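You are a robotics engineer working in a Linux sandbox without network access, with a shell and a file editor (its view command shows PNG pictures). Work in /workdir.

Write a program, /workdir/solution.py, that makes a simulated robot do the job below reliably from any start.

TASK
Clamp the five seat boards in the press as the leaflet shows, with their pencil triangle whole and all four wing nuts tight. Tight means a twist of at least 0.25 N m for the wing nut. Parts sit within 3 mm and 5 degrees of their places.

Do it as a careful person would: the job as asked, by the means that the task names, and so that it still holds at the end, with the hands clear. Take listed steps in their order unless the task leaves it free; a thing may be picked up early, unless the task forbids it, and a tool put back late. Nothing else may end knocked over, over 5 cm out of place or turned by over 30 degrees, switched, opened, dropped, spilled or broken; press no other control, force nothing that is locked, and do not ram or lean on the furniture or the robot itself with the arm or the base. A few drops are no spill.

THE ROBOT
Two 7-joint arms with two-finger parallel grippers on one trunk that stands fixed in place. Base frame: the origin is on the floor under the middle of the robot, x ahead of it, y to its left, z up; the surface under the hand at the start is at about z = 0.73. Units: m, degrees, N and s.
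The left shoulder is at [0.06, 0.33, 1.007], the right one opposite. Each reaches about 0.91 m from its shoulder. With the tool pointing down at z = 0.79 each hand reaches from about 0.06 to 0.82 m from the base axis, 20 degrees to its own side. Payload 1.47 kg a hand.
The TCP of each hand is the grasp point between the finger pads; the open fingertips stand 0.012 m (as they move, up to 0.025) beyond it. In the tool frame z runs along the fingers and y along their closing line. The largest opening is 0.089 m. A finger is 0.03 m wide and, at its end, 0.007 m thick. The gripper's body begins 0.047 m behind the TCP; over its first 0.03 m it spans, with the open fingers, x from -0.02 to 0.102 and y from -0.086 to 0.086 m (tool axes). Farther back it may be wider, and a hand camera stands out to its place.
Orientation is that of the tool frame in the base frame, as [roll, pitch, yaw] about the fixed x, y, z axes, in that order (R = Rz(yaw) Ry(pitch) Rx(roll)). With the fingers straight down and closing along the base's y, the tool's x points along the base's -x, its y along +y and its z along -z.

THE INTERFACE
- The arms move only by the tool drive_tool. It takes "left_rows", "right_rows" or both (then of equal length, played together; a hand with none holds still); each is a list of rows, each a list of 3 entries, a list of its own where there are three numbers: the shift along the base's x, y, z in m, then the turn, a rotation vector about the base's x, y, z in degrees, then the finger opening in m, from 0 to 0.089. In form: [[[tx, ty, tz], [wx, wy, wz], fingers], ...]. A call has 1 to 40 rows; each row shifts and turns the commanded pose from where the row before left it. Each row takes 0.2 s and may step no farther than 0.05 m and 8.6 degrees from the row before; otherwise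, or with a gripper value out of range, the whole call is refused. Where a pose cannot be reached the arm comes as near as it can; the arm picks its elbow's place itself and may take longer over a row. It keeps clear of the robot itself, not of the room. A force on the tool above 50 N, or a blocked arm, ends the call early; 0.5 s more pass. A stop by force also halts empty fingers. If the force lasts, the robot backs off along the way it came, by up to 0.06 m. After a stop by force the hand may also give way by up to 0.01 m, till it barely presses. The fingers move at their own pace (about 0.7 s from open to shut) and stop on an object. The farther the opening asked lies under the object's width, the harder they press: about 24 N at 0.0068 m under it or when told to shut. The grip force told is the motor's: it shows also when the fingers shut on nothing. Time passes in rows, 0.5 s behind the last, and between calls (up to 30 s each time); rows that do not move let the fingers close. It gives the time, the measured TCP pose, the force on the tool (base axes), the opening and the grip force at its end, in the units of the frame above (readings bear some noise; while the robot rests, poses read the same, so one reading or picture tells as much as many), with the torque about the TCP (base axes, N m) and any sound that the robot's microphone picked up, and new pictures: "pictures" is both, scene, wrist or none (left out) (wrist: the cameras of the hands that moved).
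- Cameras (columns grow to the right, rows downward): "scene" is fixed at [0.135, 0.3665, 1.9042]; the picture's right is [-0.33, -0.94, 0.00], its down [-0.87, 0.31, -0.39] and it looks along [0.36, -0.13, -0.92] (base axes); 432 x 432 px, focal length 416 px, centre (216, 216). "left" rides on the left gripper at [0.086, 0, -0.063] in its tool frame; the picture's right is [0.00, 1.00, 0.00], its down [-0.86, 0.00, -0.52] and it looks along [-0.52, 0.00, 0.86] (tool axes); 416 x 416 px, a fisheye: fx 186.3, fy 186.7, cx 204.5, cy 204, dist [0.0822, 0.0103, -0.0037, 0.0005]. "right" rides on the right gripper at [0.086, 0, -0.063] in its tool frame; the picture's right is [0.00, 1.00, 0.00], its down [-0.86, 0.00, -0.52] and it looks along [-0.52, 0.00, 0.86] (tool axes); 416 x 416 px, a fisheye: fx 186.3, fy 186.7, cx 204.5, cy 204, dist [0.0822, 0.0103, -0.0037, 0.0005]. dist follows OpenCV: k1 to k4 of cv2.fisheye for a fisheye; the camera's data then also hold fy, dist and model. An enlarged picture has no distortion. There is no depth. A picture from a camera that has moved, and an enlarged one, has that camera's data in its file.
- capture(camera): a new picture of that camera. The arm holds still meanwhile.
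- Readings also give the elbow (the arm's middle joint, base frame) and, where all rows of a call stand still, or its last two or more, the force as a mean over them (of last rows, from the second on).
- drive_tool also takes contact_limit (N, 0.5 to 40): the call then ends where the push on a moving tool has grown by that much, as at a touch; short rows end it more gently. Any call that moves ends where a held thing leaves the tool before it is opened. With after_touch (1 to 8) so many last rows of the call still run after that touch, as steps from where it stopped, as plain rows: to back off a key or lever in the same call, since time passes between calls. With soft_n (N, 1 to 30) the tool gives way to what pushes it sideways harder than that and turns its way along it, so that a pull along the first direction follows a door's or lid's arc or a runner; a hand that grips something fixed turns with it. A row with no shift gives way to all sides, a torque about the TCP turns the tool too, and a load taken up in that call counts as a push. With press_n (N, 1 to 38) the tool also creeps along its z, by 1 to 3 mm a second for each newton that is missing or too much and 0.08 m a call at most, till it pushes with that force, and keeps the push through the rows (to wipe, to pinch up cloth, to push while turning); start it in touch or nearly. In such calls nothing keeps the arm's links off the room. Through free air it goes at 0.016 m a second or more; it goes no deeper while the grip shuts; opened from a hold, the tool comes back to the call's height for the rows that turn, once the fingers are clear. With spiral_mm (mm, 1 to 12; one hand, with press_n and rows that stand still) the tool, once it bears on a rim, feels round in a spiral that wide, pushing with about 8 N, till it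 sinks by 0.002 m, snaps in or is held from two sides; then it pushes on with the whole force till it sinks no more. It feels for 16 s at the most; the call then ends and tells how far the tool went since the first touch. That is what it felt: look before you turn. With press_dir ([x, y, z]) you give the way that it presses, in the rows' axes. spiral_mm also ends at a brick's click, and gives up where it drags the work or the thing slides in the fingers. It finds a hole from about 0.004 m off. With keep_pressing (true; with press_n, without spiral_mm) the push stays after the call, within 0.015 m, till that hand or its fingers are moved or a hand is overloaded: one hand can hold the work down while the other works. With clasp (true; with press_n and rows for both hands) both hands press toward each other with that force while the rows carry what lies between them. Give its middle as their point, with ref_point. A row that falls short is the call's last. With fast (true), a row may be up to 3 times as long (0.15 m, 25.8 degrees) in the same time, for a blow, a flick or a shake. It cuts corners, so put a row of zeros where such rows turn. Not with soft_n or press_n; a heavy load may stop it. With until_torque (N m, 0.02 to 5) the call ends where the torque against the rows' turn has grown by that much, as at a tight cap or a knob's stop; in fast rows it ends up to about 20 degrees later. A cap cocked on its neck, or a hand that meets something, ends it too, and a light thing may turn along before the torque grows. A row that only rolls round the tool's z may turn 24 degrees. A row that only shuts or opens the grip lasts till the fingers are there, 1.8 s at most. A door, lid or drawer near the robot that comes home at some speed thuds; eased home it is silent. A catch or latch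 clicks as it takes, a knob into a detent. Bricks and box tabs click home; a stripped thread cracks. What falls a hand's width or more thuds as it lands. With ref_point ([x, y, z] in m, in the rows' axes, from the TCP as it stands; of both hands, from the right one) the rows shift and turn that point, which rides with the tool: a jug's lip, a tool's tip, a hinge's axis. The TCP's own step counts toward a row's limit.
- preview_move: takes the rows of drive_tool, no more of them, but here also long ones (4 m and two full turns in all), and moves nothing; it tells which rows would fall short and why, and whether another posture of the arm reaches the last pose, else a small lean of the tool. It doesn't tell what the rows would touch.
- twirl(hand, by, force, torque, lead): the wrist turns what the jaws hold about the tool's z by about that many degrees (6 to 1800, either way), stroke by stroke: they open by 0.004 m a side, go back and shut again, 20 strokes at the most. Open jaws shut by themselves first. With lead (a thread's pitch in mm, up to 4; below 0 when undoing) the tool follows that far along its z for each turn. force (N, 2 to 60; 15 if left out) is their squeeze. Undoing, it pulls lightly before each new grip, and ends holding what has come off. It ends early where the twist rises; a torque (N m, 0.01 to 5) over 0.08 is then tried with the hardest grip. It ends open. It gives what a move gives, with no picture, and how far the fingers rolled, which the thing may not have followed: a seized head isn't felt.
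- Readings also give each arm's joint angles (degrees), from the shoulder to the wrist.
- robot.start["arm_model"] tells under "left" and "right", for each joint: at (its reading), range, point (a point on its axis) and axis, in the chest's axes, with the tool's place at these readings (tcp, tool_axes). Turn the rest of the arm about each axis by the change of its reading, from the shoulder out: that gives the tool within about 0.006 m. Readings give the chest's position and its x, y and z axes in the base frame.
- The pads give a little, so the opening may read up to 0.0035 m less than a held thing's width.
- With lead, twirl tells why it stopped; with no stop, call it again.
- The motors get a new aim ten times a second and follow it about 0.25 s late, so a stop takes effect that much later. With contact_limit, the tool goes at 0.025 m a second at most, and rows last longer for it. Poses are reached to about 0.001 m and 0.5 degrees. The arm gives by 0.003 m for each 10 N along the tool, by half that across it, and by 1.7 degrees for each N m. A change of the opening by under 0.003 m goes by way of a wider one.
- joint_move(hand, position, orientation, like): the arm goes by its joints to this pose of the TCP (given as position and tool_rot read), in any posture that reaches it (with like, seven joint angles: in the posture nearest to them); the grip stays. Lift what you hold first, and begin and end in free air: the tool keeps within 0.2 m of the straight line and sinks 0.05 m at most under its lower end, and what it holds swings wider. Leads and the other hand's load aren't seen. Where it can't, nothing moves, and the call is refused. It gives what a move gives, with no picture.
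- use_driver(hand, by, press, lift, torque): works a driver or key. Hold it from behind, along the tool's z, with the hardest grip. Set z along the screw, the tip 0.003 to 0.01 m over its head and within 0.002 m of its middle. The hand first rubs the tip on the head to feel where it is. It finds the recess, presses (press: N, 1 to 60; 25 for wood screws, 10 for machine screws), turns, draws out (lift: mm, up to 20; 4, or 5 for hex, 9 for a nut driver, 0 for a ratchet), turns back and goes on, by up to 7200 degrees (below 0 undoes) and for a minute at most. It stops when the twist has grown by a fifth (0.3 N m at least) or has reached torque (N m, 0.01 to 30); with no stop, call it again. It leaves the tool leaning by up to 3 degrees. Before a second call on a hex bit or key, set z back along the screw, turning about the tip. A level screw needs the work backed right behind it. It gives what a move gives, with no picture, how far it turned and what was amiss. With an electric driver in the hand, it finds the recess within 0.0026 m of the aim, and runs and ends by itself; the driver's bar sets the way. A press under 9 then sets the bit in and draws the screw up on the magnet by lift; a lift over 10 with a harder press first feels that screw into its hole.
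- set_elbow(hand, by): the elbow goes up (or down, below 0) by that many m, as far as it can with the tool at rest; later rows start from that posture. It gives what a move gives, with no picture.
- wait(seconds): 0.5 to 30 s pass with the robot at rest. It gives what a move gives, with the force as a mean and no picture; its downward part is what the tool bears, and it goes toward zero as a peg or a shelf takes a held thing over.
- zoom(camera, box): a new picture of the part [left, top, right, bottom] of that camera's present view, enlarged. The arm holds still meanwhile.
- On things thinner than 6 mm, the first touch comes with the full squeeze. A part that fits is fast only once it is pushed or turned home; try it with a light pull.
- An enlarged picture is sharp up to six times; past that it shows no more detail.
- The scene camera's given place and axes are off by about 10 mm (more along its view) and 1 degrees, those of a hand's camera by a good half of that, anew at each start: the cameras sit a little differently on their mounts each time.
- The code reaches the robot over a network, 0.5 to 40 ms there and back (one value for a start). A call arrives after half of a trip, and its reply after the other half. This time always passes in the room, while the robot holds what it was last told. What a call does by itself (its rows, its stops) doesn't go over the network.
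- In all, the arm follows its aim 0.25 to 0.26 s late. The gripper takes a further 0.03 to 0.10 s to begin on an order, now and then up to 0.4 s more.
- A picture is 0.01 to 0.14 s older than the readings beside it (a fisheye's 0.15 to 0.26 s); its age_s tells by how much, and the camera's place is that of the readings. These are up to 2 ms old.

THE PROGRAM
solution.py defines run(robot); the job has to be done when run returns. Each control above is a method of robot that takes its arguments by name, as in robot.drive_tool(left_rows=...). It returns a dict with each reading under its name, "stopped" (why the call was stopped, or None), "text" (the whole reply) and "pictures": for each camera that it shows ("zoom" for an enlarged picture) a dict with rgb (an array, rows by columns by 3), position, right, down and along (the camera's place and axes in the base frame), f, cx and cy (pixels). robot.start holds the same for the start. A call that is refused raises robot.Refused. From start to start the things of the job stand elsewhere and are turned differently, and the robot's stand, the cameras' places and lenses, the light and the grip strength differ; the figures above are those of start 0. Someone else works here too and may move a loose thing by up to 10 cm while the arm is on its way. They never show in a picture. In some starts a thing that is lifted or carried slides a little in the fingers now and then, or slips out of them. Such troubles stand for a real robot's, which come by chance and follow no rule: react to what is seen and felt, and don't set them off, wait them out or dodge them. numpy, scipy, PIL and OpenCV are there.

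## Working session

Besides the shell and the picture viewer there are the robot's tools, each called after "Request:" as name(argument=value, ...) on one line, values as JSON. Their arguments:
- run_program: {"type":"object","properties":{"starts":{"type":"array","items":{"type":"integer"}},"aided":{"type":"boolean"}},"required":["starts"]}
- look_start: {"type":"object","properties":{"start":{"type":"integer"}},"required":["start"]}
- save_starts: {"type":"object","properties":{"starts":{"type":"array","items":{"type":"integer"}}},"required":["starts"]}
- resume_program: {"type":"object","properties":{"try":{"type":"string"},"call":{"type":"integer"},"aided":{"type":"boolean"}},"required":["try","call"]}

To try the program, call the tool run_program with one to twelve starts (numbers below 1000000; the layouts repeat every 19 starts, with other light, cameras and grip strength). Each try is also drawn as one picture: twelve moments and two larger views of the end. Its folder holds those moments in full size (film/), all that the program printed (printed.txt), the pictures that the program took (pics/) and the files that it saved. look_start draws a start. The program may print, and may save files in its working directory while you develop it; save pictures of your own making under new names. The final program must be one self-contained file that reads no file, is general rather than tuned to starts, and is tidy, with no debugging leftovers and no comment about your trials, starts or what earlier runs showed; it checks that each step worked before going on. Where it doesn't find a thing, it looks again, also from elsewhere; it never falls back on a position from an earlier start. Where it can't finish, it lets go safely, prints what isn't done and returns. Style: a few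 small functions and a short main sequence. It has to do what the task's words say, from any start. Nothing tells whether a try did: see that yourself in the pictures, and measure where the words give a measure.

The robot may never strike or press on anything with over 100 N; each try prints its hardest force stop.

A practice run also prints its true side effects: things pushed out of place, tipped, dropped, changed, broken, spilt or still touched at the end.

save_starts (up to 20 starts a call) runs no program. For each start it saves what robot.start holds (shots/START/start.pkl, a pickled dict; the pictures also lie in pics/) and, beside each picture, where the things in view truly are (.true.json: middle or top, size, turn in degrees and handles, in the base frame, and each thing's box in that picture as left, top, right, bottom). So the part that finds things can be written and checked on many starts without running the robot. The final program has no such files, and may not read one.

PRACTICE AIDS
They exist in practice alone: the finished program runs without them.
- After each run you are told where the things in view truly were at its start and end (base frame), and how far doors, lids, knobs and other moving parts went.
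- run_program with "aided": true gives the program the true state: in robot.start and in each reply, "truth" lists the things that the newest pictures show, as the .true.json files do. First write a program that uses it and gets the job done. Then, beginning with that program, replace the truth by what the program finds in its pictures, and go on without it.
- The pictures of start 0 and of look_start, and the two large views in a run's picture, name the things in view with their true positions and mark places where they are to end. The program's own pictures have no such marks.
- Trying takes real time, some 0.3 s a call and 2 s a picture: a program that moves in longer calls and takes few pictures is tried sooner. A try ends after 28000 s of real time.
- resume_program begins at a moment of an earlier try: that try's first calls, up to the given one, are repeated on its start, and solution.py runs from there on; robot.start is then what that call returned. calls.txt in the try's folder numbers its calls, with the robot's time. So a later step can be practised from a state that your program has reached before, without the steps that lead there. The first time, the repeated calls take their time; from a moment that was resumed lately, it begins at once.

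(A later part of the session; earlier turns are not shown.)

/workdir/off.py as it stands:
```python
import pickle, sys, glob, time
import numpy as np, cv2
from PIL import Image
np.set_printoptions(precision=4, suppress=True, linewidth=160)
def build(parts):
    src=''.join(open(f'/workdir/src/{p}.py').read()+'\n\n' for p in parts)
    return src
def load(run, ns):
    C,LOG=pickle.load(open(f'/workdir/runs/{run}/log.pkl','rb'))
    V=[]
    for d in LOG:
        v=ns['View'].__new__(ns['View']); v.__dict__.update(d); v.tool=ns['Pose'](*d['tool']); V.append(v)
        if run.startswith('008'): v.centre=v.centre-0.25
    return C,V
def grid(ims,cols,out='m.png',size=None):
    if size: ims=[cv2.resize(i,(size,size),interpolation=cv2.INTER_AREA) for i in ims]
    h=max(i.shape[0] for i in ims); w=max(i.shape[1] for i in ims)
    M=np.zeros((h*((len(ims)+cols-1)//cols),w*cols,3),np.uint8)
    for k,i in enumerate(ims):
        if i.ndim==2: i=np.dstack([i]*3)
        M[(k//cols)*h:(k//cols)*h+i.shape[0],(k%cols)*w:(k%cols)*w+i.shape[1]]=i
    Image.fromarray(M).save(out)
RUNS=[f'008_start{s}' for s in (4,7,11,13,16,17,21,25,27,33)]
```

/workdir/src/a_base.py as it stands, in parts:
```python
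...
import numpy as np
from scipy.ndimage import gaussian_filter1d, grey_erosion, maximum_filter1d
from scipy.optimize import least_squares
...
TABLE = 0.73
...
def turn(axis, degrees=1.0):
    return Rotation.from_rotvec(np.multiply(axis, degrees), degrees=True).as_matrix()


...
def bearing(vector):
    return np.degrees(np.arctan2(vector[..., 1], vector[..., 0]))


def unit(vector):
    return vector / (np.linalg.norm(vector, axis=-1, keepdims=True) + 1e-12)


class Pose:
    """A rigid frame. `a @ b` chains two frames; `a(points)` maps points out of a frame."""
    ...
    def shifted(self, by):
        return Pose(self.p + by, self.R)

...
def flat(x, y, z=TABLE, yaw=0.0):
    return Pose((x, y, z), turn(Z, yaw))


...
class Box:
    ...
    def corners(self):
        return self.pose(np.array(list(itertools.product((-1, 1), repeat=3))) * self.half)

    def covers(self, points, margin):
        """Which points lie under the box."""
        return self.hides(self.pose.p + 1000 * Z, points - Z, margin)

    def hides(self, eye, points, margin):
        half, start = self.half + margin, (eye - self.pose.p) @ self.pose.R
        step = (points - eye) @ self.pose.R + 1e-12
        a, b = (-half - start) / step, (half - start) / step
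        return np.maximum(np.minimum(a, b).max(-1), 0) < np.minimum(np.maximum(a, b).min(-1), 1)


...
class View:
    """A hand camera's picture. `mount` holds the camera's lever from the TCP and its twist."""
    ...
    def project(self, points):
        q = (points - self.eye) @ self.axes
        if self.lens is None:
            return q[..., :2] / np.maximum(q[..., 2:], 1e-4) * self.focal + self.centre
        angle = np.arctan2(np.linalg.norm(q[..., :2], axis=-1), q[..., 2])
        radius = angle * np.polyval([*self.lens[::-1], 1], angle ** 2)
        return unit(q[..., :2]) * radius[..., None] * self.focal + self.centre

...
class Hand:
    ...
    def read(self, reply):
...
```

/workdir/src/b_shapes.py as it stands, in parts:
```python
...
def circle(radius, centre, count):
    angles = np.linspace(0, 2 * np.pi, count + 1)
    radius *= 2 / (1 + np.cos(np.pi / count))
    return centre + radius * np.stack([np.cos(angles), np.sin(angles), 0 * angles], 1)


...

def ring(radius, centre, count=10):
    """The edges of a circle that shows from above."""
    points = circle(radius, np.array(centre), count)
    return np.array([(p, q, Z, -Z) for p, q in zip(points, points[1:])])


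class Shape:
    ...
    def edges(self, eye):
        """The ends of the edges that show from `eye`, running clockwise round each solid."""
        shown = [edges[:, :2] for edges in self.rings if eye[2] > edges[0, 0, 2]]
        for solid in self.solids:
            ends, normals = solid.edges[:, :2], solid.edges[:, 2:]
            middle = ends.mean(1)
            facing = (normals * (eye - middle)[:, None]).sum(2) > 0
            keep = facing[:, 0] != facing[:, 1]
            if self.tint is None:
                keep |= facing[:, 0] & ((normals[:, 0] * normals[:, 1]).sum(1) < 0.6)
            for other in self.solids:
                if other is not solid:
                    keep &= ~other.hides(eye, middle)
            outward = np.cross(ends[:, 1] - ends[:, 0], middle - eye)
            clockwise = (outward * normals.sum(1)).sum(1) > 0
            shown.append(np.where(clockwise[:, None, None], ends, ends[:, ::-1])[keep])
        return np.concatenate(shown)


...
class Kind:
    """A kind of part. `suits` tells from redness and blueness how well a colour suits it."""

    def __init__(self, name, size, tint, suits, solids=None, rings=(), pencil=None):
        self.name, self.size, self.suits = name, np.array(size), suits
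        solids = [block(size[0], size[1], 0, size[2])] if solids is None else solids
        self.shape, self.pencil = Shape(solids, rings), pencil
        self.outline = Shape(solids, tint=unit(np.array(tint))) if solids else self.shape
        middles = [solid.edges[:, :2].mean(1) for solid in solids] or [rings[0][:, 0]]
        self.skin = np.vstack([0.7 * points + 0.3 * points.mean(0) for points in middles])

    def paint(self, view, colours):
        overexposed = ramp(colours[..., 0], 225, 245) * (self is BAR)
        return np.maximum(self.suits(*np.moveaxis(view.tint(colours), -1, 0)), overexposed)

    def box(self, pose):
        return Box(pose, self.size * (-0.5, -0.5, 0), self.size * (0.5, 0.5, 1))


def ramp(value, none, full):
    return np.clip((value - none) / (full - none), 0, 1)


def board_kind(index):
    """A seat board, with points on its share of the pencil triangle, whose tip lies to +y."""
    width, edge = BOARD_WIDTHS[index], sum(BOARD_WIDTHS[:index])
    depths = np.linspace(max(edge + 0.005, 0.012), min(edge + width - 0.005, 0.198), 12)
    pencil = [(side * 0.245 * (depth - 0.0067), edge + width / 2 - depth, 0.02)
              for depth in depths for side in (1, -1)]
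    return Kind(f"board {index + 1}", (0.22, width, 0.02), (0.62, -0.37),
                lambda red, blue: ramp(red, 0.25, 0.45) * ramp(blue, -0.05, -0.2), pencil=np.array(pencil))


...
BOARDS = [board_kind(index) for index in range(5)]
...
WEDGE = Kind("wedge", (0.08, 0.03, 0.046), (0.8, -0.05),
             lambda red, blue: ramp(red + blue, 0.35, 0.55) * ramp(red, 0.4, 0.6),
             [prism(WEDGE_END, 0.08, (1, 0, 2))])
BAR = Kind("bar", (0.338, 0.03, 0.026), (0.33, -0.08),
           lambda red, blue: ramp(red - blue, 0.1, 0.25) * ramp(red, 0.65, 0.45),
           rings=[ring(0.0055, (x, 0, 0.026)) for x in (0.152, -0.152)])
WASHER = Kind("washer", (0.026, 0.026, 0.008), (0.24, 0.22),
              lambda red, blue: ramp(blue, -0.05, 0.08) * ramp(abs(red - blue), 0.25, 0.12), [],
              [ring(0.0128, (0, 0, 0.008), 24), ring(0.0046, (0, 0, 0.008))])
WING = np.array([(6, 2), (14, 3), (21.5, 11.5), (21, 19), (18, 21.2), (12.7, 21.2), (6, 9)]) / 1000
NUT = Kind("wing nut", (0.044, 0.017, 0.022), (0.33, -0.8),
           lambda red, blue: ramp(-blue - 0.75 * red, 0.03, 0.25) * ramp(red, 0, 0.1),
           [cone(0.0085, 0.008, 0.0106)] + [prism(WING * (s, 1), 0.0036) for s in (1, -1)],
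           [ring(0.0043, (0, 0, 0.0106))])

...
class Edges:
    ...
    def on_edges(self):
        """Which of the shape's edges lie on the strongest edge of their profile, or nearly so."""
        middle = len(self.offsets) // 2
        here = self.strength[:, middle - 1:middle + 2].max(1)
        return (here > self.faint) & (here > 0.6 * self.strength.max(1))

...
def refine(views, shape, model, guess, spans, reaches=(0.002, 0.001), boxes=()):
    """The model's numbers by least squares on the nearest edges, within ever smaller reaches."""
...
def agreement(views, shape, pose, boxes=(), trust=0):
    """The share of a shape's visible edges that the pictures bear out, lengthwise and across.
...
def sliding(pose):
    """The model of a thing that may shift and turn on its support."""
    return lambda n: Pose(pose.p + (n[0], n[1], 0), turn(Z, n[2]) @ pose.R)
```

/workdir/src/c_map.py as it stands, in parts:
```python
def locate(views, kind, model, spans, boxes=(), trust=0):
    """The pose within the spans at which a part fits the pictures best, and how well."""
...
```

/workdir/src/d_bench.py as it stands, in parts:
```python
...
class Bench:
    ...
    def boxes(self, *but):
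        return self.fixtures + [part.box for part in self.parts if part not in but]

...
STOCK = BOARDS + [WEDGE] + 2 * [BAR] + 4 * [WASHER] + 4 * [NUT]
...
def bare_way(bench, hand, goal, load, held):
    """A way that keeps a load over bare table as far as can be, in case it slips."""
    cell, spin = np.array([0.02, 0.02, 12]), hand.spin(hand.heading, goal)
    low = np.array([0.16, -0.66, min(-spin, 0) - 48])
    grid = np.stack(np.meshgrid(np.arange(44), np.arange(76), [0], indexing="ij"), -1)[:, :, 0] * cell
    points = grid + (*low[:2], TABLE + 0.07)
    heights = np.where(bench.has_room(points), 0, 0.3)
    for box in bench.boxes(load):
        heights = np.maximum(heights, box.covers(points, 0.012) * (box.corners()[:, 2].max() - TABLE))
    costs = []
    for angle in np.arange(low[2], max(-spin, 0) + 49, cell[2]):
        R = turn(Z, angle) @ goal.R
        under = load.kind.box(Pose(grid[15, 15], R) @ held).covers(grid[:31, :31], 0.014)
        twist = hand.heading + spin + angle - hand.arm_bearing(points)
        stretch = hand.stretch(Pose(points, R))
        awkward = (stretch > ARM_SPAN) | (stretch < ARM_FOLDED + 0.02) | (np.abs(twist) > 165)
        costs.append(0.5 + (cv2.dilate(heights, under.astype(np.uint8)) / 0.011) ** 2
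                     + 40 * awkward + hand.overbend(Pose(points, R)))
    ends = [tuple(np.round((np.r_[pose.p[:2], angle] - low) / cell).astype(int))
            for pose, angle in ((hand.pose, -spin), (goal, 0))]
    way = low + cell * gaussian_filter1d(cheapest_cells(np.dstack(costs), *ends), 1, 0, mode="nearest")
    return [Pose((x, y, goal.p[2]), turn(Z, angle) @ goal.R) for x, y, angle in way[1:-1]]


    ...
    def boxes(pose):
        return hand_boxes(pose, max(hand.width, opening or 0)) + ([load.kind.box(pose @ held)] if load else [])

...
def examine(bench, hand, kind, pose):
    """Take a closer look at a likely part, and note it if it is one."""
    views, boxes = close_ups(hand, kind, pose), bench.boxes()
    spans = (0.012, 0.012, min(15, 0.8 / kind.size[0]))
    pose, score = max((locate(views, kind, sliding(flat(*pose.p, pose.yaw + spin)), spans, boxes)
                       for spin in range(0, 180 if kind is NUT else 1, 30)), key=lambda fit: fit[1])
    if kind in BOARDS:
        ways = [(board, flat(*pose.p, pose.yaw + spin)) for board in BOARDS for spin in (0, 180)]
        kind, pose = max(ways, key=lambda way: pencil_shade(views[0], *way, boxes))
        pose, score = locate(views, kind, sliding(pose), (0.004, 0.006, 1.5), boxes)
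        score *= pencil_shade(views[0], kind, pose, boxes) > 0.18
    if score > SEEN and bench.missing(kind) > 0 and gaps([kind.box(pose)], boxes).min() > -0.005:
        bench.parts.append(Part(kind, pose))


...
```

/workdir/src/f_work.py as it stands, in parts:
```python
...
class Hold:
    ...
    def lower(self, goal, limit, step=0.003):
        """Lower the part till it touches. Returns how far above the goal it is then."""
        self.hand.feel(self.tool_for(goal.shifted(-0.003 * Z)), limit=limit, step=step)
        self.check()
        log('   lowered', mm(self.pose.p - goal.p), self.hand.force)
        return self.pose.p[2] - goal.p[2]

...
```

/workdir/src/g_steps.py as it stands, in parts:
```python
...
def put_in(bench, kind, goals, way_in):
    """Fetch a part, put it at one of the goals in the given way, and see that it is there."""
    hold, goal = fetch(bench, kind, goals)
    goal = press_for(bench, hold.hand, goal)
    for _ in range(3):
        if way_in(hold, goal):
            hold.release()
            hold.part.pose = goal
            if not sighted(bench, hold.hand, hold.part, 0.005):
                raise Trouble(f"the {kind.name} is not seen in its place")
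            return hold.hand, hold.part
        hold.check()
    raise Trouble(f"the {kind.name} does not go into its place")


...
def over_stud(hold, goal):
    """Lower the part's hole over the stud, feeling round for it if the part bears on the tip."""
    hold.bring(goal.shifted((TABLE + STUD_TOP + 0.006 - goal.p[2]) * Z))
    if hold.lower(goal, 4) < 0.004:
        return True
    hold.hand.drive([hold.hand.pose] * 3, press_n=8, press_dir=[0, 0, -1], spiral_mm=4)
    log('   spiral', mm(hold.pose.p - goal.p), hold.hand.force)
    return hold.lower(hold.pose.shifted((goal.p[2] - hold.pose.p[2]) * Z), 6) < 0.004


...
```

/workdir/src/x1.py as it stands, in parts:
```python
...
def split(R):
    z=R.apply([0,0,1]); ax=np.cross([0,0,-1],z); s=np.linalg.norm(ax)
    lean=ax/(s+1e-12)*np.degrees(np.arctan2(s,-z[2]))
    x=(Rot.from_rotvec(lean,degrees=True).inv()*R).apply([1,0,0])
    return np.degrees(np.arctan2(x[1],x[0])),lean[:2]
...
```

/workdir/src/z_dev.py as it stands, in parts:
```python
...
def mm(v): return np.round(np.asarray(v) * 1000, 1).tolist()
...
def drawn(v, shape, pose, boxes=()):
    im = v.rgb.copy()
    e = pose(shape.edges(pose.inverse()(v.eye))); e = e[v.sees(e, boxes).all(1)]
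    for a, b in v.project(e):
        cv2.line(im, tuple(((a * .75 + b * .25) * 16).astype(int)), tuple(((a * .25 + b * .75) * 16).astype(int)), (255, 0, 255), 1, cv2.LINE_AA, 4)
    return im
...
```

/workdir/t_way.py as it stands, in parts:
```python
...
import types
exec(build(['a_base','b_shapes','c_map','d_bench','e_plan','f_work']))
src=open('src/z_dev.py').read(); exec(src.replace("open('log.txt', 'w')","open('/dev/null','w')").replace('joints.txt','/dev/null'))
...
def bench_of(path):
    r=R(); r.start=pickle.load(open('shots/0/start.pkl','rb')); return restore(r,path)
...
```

View /workdir/m.png

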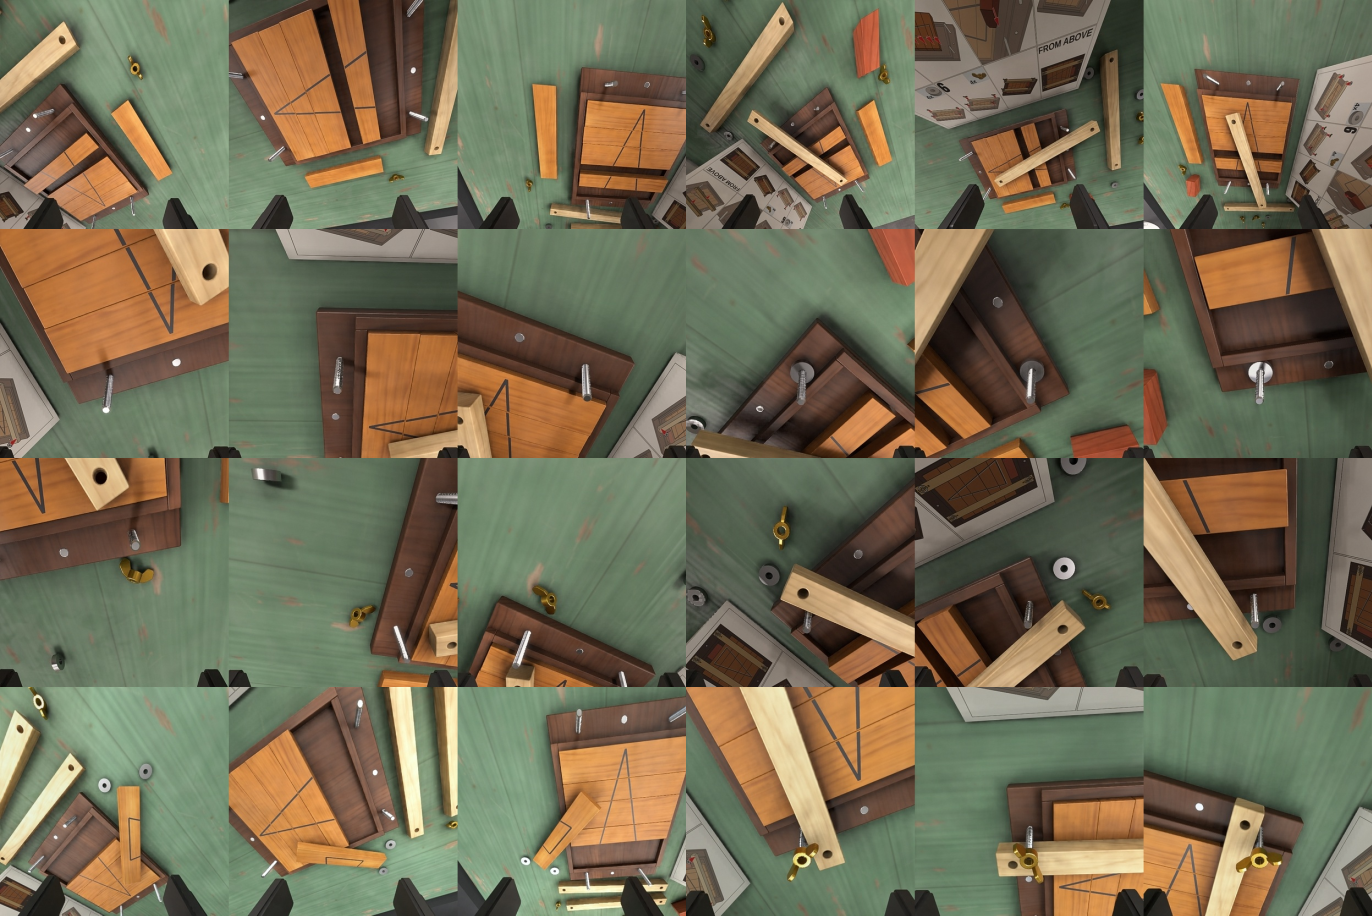

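```bash
cd /workdir && python - <<'E'
def sub(f,a,b,n=1):
    s=open(f'src/{f}.py').read(); assert s.count(a)>=1,(f,a); open(f'src/{f}.py','w').write(s.replace(a,b) if n==0 else s.replace(a,b,n))
sub('b_shapes','''def ring(radius, centre, count=10):
    """The edges of a circle that shows from above."""
    points = circle(radius, np.array(centre), count)
    return np.array([(p, q, Z, -Z) for p, q in zip(points, points[1:])])
''','''def ring(radius, centre, count=10):
    """The edges of a circle on a part's top, or at height 0 on its underside."""
    points, normal = circle(radius, np.array(centre), count), Z if centre[2] else -Z
    return np.array([(p, q, normal, normal) for p, q in zip(points, points[1:])])
''')
sub('b_shapes','''for edges in self.rings if eye[2] > edges[0, 0, 2]]''','''for edges in self.rings if (eye - edges[0, 0]) @ edges[0, 2] > 0]
        shown.append(np.zeros((0, 2, 3)))''')
sub('b_shapes','''    """A kind of part. `suits` tells from redness and blueness how well a colour suits it."""

    def __init__(self, name, size, tint, suits, solids=None, rings=(), pencil=None):
        self.name, self.size, self.suits = name, np.array(size), suits
''','''    """A kind of part. `suits` tells from redness and blueness how well a colour suits it.
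    `ups` are the directions in it that can be up when it is at rest, the right one first."""

    def __init__(self, name, size, tint, suits, ups, solids=None, rings=(), pencil=None):
        self.name, self.size, self.suits = name, np.array(size), suits
''')
sub('b_shapes','''        middles = [solid.edges[:, :2].mean(1) for solid in solids] or [rings[0][:, 0]]
        self.skin = np.vstack([0.7 * points + 0.3 * points.mean(0) for points in middles])
''','''        middles = [solid.edges[:, :2].mean(1) for solid in solids] or [rings[0][:, 0]]
        self.skin = np.vstack([0.7 * points + 0.3 * points.mean(0) for points in middles])
        self.edges = np.vstack([solid.edges for solid in solids] + list(rings))
        self.middle = self.size * Z / 2
        self.rests = [self.resting(up) for up in ups]

    def resting(self, up):
        """The part's pose on a floor at height 0, with this direction up and its middle over the origin."""
        R = turn(X, 180) if up[2] < -0.99 else Rotation.align_vectors(Z, up)[0].as_matrix()
        return Pose(np.r_[-R[:2] @ self.middle, -(self.edges[:, :2] @ R[2]).min()], R)
''')
sub('b_shapes','''ramp(blue, -0.05, -0.2), pencil=''','''ramp(blue, -0.05, -0.2),
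                (Z, Y, -Y, -Z), pencil=''')
sub('b_shapes','''ramp(red, 0.4, 0.6),
''','''ramp(red, 0.4, 0.6), (Z, Y, -Y, -Z, X, -X),
''')
sub('b_shapes','''ramp(red, 0.65, 0.45),
           rings=[ring(0.0055, (x, 0, 0.026)) for x in (0.152, -0.152)])''','''ramp(red, 0.65, 0.45), (Z, Y),
           rings=[ring(0.0055, (x, 0, z)) for z in (0.026, 0) for x in (0.152, -0.152)])''')
sub('b_shapes','''ramp(abs(red - blue), 0.25, 0.12), [],
              [ring(0.0128, (0, 0, 0.008), 24), ring(0.0046, (0, 0, 0.008))])''','''ramp(abs(red - blue), 0.25, 0.12), (Z, Y), [],
              [ring(r, (0, 0, z), count) for z in (0.008, 0) for r, count in ((0.0128, 24), (0.0046, 10))])''')
sub('b_shapes','''ramp(red, 0, 0.1),
''','''ramp(red, 0, 0.1),
           (Z, turn(X, 122) @ Z, turn(X, -122) @ Z, -Z),
''')
sub('b_shapes','[ring(0.0043, (0, 0, 0.0106))])','[ring(0.0043, (0, 0, z)) for z in (0.0106, 0)])')
sub('b_shapes','''        middle = len(self.offsets) // 2
        here = self.strength[:, middle - 1:middle + 2].max(1)
        return (here > self.faint) & (here > 0.6 * self.strength.max(1))''','''        leeway = 1.01 * (self.offsets[1] - self.offsets[0]) + 0.005 * np.abs(self.points[:, :1])
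        here = (self.strength * (np.abs(self.offsets) < leeway)).max(1)
        far_end = ~self.lengthwise & (np.abs(self.points[:, 0]) > 0.1)
        least = np.maximum(self.faint, 0.15 * far_end * np.percentile(np.r_[here, 0], 75))
        return (here > least) & (here > 0.6 * self.strength.max(1))''')
sub('d_bench','''    pose, score = max((locate(views, kind, sliding(flat(*pose.p, pose.yaw + spin)), spans, boxes)
                       for spin in range(0, 180 if kind is NUT else 1, 30)), key=lambda fit: fit[1])''','''    starts = [flat(x, 0, 0, spin) for spin in range(0, 180 if kind is NUT else 1, 30)
              for x in ((0, 0.015, -0.015, 0.03, -0.03) if kind is BAR else (0,))]
    pose, score = max((locate(views, kind, sliding(pose @ start), spans, boxes) for start in starts),
                      key=lambda fit: fit[1])''')
sub('g_steps','''    if hold.lower(goal, 4) < 0.004:''','''    if hold.lower(goal, 4) < 0.01:''')
sub('g_steps','''(goal.p[2] - hold.pose.p[2]) * Z), 6) < 0.004''','''(goal.p[2] - hold.pose.p[2]) * Z), 6) < 0.01''')
sub('g_steps','hold.part, 0.005):','hold.part, 0.005, 0.45):')
E
cat > src/h_lost.py <<'E'
# ---------------------------------------------------------------- finding a part that has fallen

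class Clues:
    """An enlarged picture, prepared for trying many poses of a part at once."""

    def __init__(self, view, kind, spot):
        self.view, self.scale = view, view.focal[0] / np.linalg.norm(spot - view.eye)
        soft = cv2.GaussianBlur(np.sqrt(view.rgb.astype(np.float32)), (0, 0), 1)
        slopes = np.stack(np.gradient(soft, axis=(1, 0)), -1)
        strength = np.linalg.norm(slopes @ circle(1, 0, 16)[:8, :2].T, axis=2)
        strength = np.maximum(strength - np.roll(strength, 4, -1), 0)
        self.sharp = (strength / (strength + 0.25)).astype(np.float32)
        self.paint = cv2.GaussianBlur(kind.paint(view, view.rgb.astype(float)), (0, 0), 1)
        edges, rng = kind.edges, np.random.default_rng(0)
        lengthwise = np.abs(unit(edges[:, 1] - edges[:, 0])[:, 0]) > 0.6
        self.edges = np.vstack([rng.permutation(edges[group])[:40] for group in (lengthwise, ~lengthwise)])
        self.skin = rng.permutation(kind.skin)[:24]

    def blur(self, reach):
        radius = reach * self.scale
        wide = maximum_filter(self.sharp, (1 + 2 * int(radius / 2),) * 2 + (1,))
        self.merit = gaussian_filter(wide, (radius / 2, radius / 2, 0))

    def pixels(self, places, turns, points):
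        pixels = self.view.project(places[:, None] + points @ turns.swapaxes(1, 2))
        inside = ((pixels > 0) & (pixels < len(self.paint) - 1)).all(-1)
        return pixels, tuple((pixels.T[::-1] * inside.T + 0.5).astype(int).swapaxes(1, 2)), inside

    def support(self, places, turns):
        """How well the picture's edges and colours bear out each pose."""
        middles, normals = self.edges[:, :2].mean(1), self.edges[:, 2:]
        eyes = ((self.view.eye - places)[:, None] @ turns)[:, 0]
        first, second = [eyes @ n.T > (n * middles).sum(1) for n in normals.swapaxes(0, 1)]
        bend = (normals[:, 0] * normals[:, 1]).sum(1)
        shown = (first != second) | first & ((bend < 0.6) | (bend > 0.9999))
        pixels, index, inside = self.pixels(places, turns, middles)
        along = bearing(self.pixels(places, turns, self.edges[:, 1])[0] - pixels)
        merit = self.merit[(*index, np.round(along / 22.5 + 4).astype(int) % 8)]
        edges = (np.where(inside, merit, 0.25) * shown).sum(1) / np.maximum(shown.sum(1), 8)
        _, index, inside = self.pixels(places, turns, self.skin)
        return edges * (0.25 + 0.75 * np.where(inside, self.paint[index], 0.5).mean(1))


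class Relief:
    """The heights of the known things round a spot, studs left out."""

    def __init__(self, spot, boxes):
        self.corner = spot[:2] - 0.4
        grid = np.stack(np.meshgrid(*(self.corner[:, None] + 0.002 * np.arange(400)), 2, indexing="ij"), -1)
        self.heights = np.full((400, 400), TABLE)
        for box in boxes:
            if box.half[:2].max() > 0.005:
                self.heights = np.maximum(self.heights, box.top(grid[:, :, 0], -0.002))

    def drop(self, kind, places, turns):
        """The heights at which poses of a part come to bear on something."""
        points = kind.edges[::len(kind.edges) // 100 + 1, 0] @ turns.swapaxes(1, 2)
        cells = np.clip((places[:, None, :2] + points[..., :2] - self.corner) / 0.002 + 0.5, 0, 399)
        return (self.heights[tuple(np.moveaxis(cells.astype(int), -1, 0))] - points[..., 2]).max(1)


def likely_poses(views, kind, spot, radius, boxes):
    """Poses of a part that may lie anyhow near a spot: a swarm of guesses climbs towards the
    best agreement with the pictures while it is thinned out."""
    rng, count, length = np.random.default_rng(1), 30000, kind.size[0]
    clues, relief = [Clues(view, kind, spot) for view in views], Relief(spot, boxes)

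    def judge(middles, turns):
        """The middles' third number is the part's height over what lies under it."""
        places = middles - turns @ kind.middle
        places[:, 2] = relief.drop(kind, places, turns) + middles[:, 2]
        return places, np.mean([c.support(places, turns) for c in clues], 0) * (1 - 1.5 * middles[:, 2])

    def jolts(spread, count):
        return Rotation.from_rotvec(rng.normal(size=(count, 3)) * spread, degrees=True).as_matrix()

    middles = spot * (1, 1, 0) + rng.uniform(-radius, radius, (count, 3)) * (1, 1, 0)
    middles[:, 2] = np.maximum(rng.uniform(-0.2, 0.06, count), 0)
    rests = np.array([rest.R for rest in kind.rests[:1] + kind.rests])[rng.integers(len(kind.rests) + 1, size=count)]
    turns = jolts(12 * (rng.random((count, 1)) < 0.5), count) @ jolts(1000 * Z, count) @ rests
    size = np.sqrt(length / 0.044)
    for reach, kept in ((0.005, 500), (0.003, 120), (0.0018, 30), (0.001, 10)):
        for c in clues:
            c.blur(reach * size)
        scores = np.concatenate([judge(middles[k:k + 3000], turns[k:k + 3000])[1]
                                 for k in range(0, len(turns), 3000)])
        best = distinct(middles, turns, scores, kept, 2 * reach * size)
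        middles, turns, scores = middles[best], turns[best], scores[best]
        for _ in range(10):
            brood = 3000 // len(best)
            count = brood * len(best)
            steps = reach * size * rng.uniform(0.2, 1.6, (count, 1))
            near, turned = middles.repeat(brood, 0), turns.repeat(brood, 0)
            near += rng.normal(size=(count, 3)) * steps * (rng.random((count, 3)) < 0.6)
            near[:, 2] = near[:, 2].clip(0, 0.07) * (rng.random(count) < 0.8)
            turned = turned @ jolts(steps * 115 / np.array([kind.size[1], length, length])
                                    * (rng.random((count, 3)) < 0.5), count)
            trials = judge(near, turned)[1].reshape(-1, brood)
            better = trials.max(1) > scores
            chosen = (trials.argmax(1) + brood * np.arange(len(best)))[better]
            middles[better], turns[better], scores[better] = near[chosen], turned[chosen], trials.max(1)[better]
    places = judge(middles, turns)[0]
    return [(Pose(places[k], turns[k]), scores[k]) for k in np.argsort(-scores)[:5]]


def distinct(middles, turns, scores, count, cell):
    """The indices of the best guesses, only one of those that are much alike."""
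    order = np.argsort(-scores)
    keys = np.round(np.c_[middles / cell, np.abs(turns[:, 2]) * 2, np.abs(turns[:, 0, 0]) * 3][order])
    return order[np.sort(np.unique(keys, axis=0, return_index=True)[1])[:count]]


def tumbling(kind, pose):
    """The model of a part that may shift and turn any way."""
    return lambda n: pose.turned(turn(pose.R @ n[3:]), pose(kind.middle)).shifted(n[:3])
E
python - <<'E'
def sub(f,a,b,n=1):
    s=open(f'/workdir/src/{f}.py').read(); assert s.count(a)>=1,(f,a); open(f'/workdir/src/{f}.py','w').write(s.replace(a,b) if n==0 else s.replace(a,b,n))
sub('a_base','from scipy.ndimage import gaussian_filter1d, grey_erosion, maximum_filter1d','from scipy.ndimage import gaussian_filter, gaussian_filter1d, grey_erosion, maximum_filter, maximum_filter1d')
sub('a_base','''    def covers(self, points, margin):
        """Which points lie under the box."""
        return self.hides(self.pose.p + 1000 * Z, points - Z, margin)

    def hides(self, eye, points, margin):
        half, start = self.half + margin, (eye - self.pose.p) @ self.pose.R
        step = (points - eye) @ self.pose.R + 1e-12
        a, b = (-half - start) / step, (half - start) / step
        return np.maximum(np.minimum(a, b).max(-1), 0) < np.minimum(np.maximum(a, b).min(-1), 1)
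''','''    def crossing(self, start, step, margin):
        """At which multiples of their steps lines enter the box and leave it."""
        half, start, step = self.half + margin, (start - self.pose.p) @ self.pose.R, step @ self.pose.R + 1e-12
        a, b = (-half - start) / step, (half - start) / step
        return np.minimum(a, b).max(-1), np.maximum(a, b).min(-1)

    def hides(self, eye, points, margin):
        enters, leaves = self.crossing(eye, points - eye, margin)
        return np.maximum(enters, 0) < np.minimum(leaves, 1)

    def top(self, points, margin):
        """The height of the box over or under each point; 0 where there is none."""
        enters, leaves = self.crossing(points * (1, 1, 0), Z, margin)
        return np.where(enters < leaves, leaves - margin, 0)
''')
sub('d_bench','''box.covers(points, 0.012) * (box.corners()[:, 2].max() - TABLE))''','''box.top(points, 0.012) - TABLE)''')
sub('d_bench','''load.kind.box(Pose(grid[15, 15], R) @ held).covers(grid[:31, :31], 0.014)''','''load.kind.box(Pose(grid[15, 15] + Z, R) @ held).top(grid[:31, :31], 0.014) > 0''')
E
cat > t_lost.py <<'E'
from t_way import *
exec(build(['h_lost']))
NAME={'wedge':'wedge block','bar':'clamping bar','washer':'thick washer','wing nut':'wing nut'}
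def case(f):
    d=pickle.load(open(f,'rb')); b=bench_of(f.split('drops')[0]+f"state/{d['state']}.pkl")
    V=[]
    for e in d['views']:
        v=View.__new__(View); v.__dict__.update(e); v.tool=Pose(*e['tool']); V.append(v)
    kind={k.name:k for k in STOCK}[d['kind']]; near=Pose(*d['near'])
    T=[t for t in d['truth'] if t['name']==NAME.get(d['kind'],'seat board') and (kind not in BOARDS or abs(min(t['size'][:2])-kind.size[1])<.001)]
    return b,V,kind,near,min(T,key=lambda t:np.linalg.norm(np.array(t['centre'])-near.p))
if __name__=='__main__':
  files=sorted(glob.glob('runs/02*/drops/*.pkl')); ims=[]
  sel=[int(a) for a in sys.argv[1:]] or range(len(files))
  for n in sel:
    b,V,kind,near,t=case(files[n]); t0=time.time(); spot=np.array([*near.p[:2],TABLE+.02]); boxes=b.boxes()
    L=likely_poses(V[1::2],kind,spot,0.09,boxes); t1=time.time()-t0; out=[]
    for pose,s in L:
        m=tumbling(kind,pose); spans=np.r_[[.005]*3,np.minimum(0.3/kind.size[[1,0,0]],15)]
        p=m(refine(V[1::2],kind.shape,m,np.zeros(6),spans,(0.003,0.002,0.0012),boxes))
        out.append((agreement(V[1::2],kind.shape,p,boxes),s,p))
    a,s,p=max(out,key=lambda o:o[0]*o[1])
    print(n,kind.name,f'{t1:.0f}s sc {s:.2f} ag {a:.2f} err',mm(p(kind.middle)-t['centre']),'tilt',round(np.degrees(np.arccos(p.R[2,2]))),t.get('tilt'),'|',[(round(o[1],2).item(),round(o[0],2).item(),int(1000*np.linalg.norm(o[2](kind.middle)-t['centre']))) for o in out],flush=True)
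    ims+=[drawn(v,kind.shape,p) for v in V[1::2]]
  grid(ims,6,size=210)
E
(python t_lost.py $(seq 0 2 29) > p1.txt 2>&1 & python t_lost.py $(seq 1 2 29) > p2.txt 2>&1; wait); sort -n p1.txt p2.txt | cut -c1-190
```

```text
0 board 2 13s sc 0.78 ag 0.99 err [-0.2, 0.3, 0.9] tilt 0 0 | [(0.78, 0.99, 0), (0.58, 0.51, 27), (0.51, 0.61, 76), (0.51, 0.67, 106), (0.5, 0.53, 76)]
1 board 3 13s sc 0.46 ag 0.97 err [-0.7, -0.0, 1.0] tilt 3 2 | [(0.46, 0.97, 1), (0.41, 0.97, 1), (0.41, 0.97, 1), (0.33, 0.95, 1), (0.32, 0.4, 37)]
2 board 4 13s sc 0.78 ag 0.96 err [0.9, 0.5, 1.1] tilt 3 3 | [(0.78, 0.96, 1), (0.77, 0.96, 1), (0.48, 0.53, 66), (0.48, 0.62, 65), (0.46, 0.66, 24)]
3 board 5 13s sc 0.80 ag 0.99 err [-0.6, -0.4, 0.4] tilt 178 180 | [(0.8, 0.99, 0), (0.79, 0.99, 0), (0.79, 0.99, 0), (0.61, 0.71, 217), (0.45, 0.56, 215)]
4 wedge 16s sc 0.74 ag 0.98 err [0.1, -0.2, 0.7] tilt 1 0 | [(0.74, 0.98, 0), (0.55, 0.7, 2), (0.45, 0.7, 1), (0.44, 0.7, 1), (0.44, 0.69, 1)]
5 bar 16s sc 0.79 ag 0.96 err [0.3, 0.3, 0.5] tilt 2 3 | [(0.79, 0.96, 0), (0.78, 0.96, 0), (0.7, 0.83, 1), (0.6, 0.67, 6), (0.56, 0.67, 15)]
6 bar 16s sc 0.80 ag 0.98 err [0.4, 0.1, 0.7] tilt 178 0 | [(0.8, 0.98, 0), (0.72, 0.82, 4), (0.71, 0.86, 3), (0.51, 0.37, 36), (0.51, 0.42, 55)]
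7 washer 14s sc 0.63 ag 0.67 err [99.9, -157.3, 3.4] tilt 59 90 | [(0.63, 0.63, 186), (0.63, 0.67, 186), (0.62, 0.66, 199), (0.62, 0.55, 239), (0.62, 0.65, 250)]
8 washer 14s sc 0.81 ag 1.00 err [0.8, 1.0, 1.1] tilt 2 0 | [(0.81, 1.0, 1), (0.81, 1.0, 1), (0.81, 1.0, 1), (0.81, 1.0, 1), (0.56, 0.68, 25)]
9 washer 14s sc 0.85 ag 1.00 err [0.2, -0.0, 0.2] tilt 179 0 | [(0.85, 1.0, 0), (0.85, 1.0, 0), (0.85, 1.0, 0), (0.4, 0.51, 14), (0.4, 0.49, 8)]
10 washer 15s sc 0.64 ag 0.95 err [0.3, -0.0, 0.5] tilt 5 0 | [(0.66, 0.92, 0), (0.65, 0.92, 0), (0.64, 0.95, 0), (0.61, 0.84, 22), (0.55, 0.48, 29)]
11 wing nut 16s sc 0.63 ag 0.85 err [0.0, -0.2, 0.5] tilt 122 122 | [(0.63, 0.85, 0), (0.38, 0.48, 9), (0.38, 0.5, 9), (0.37, 0.49, 10), (0.37, 0.56, 7)]
12 wing nut 16s sc 0.40 ag 0.60 err [0.8, 1.0, 1.2] tilt 179 180 | [(0.4, 0.6, 1), (0.4, 0.59, 1), (0.32, 0.61, 6), (0.32, 0.6, 6), (0.31, 0.56, 6)]
13 wing nut 16s sc 0.54 ag 0.71 err [-0.4, 0.4, 1.3] tilt 1 0 | [(0.54, 0.71, 1), (0.54, 0.71, 1), (0.54, 0.71, 1), (0.34, 0.59, 3), (0.34, 0.55, 2)]
14 wing nut 15s sc 0.62 ag 0.79 err [90.5, -13.4, -0.3] tilt 179 0 | [(0.62, 0.79, 91), (0.55, 0.71, 0), (0.54, 0.71, 0), (0.41, 0.68, 92), (0.39, 0.58, 91)]
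15 board 5 14s sc 0.64 ag 0.85 err [-0.1, -0.5, 0.2] tilt 159 22 | [(0.64, 0.85, 0), (0.64, 0.85, 0), (0.64, 0.85, 0), (0.63, 0.85, 0), (0.62, 0.85, 0)]
16 wedge 16s sc 0.71 ag 0.98 err [0.1, 0.1, 1.1] tilt 0 0 | [(0.71, 0.98, 1), (0.71, 0.98, 1), (0.54, 0.82, 3), (0.48, 0.66, 10), (0.45, 0.62, 2)]
17 bar 16s sc 0.80 ag 0.99 err [-0.3, 0.4, -0.9] tilt 180 0 | [(0.8, 0.99, 1), (0.7, 0.86, 3), (0.7, 0.88, 2), (0.51, 0.42, 43), (0.51, 0.42, 47)]
18 bar 15s sc 0.71 ag 1.00 err [0.0, 0.8, 0.2] tilt 3 0 | [(0.71, 1.0, 0), (0.64, 0.91, 3), (0.62, 0.91, 3), (0.46, 0.45, 68), (0.45, 0.42, 56)]
19 washer 14s sc 0.83 ag 1.00 err [0.5, 0.1, 1.6] tilt 178 0 | [(0.83, 1.0, 1), (0.83, 1.0, 1), (0.83, 1.0, 1), (0.82, 1.0, 1), (0.54, 0.58, 11)]
20 washer 14s sc 0.89 ag 1.00 err [14.2, -59.7, 0.9] tilt 2 0 | [(0.89, 1.0, 61), (0.89, 1.0, 61), (0.89, 1.0, 61), (0.88, 1.0, 61), (0.5, 0.64, 18)]
21 wing nut 17s sc 0.50 ag 0.77 err [0.1, -0.1, 1.1] tilt 0 0 | [(0.5, 0.77, 1), (0.5, 0.77, 1), (0.5, 0.77, 1), (0.37, 0.63, 10), (0.36, 0.64, 10)]
22 wing nut 16s sc 0.44 ag 0.79 err [0.1, -0.2, 1.1] tilt 1 0 | [(0.44, 0.79, 1), (0.44, 0.77, 1), (0.43, 0.78, 1), (0.33, 0.58, 3), (0.33, 0.59, 1)]
23 wing nut 17s sc 0.52 ag 0.88 err [78.3, 73.6, 0.8] tilt 1 0 | [(0.52, 0.88, 107), (0.52, 0.88, 107), (0.43, 0.76, 0), (0.43, 0.76, 0), (0.28, 0.6, 4)]
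24 wing nut 16s sc 0.48 ag 0.81 err [-0.1, 0.4, 0.9] tilt 1 0 | [(0.48, 0.81, 0), (0.48, 0.8, 0), (0.39, 0.7, 1), (0.34, 0.69, 3), (0.31, 0.59, 2)]
25 board 2 14s sc 0.78 ag 0.85 err [0.2, 0.1, 0.3] tilt 0 0 | [(0.78, 0.85, 0), (0.56, 0.46, 28), (0.51, 0.58, 107), (0.46, 0.47, 114), (0.42, 0.59, 98)]
26 wing nut 16s sc 0.58 ag 0.73 err [-0.4, -0.2, 0.4] tilt 0 0 | [(0.58, 0.73, 0), (0.57, 0.72, 0), (0.57, 0.72, 0), (0.57, 0.72, 0), (0.57, 0.72, 0)]
27 wing nut 16s sc 0.63 ag 0.80 err [-0.2, 0.5, 1.2] tilt 1 0 | [(0.63, 0.8, 1), (0.61, 0.8, 1), (0.42, 0.55, 4), (0.41, 0.68, 2), (0.4, 0.69, 2)]
28 wing nut 15s sc 0.61 ag 0.91 err [0.4, -0.1, 0.7] tilt 122 122 | [(0.61, 0.91, 0), (0.61, 0.91, 0), (0.4, 0.65, 4), (0.39, 0.53, 9), (0.38, 0.5, 10)]
29 board 2 13s sc 0.77 ag 0.95 err [0.3, 0.2, 0.6] tilt 180 0 | [(0.77, 0.95, 0), (0.75, 0.95, 0), (0.74, 0.95, 0), (0.61, 0.7, 6), (0.36, 0.37, 62)]
```

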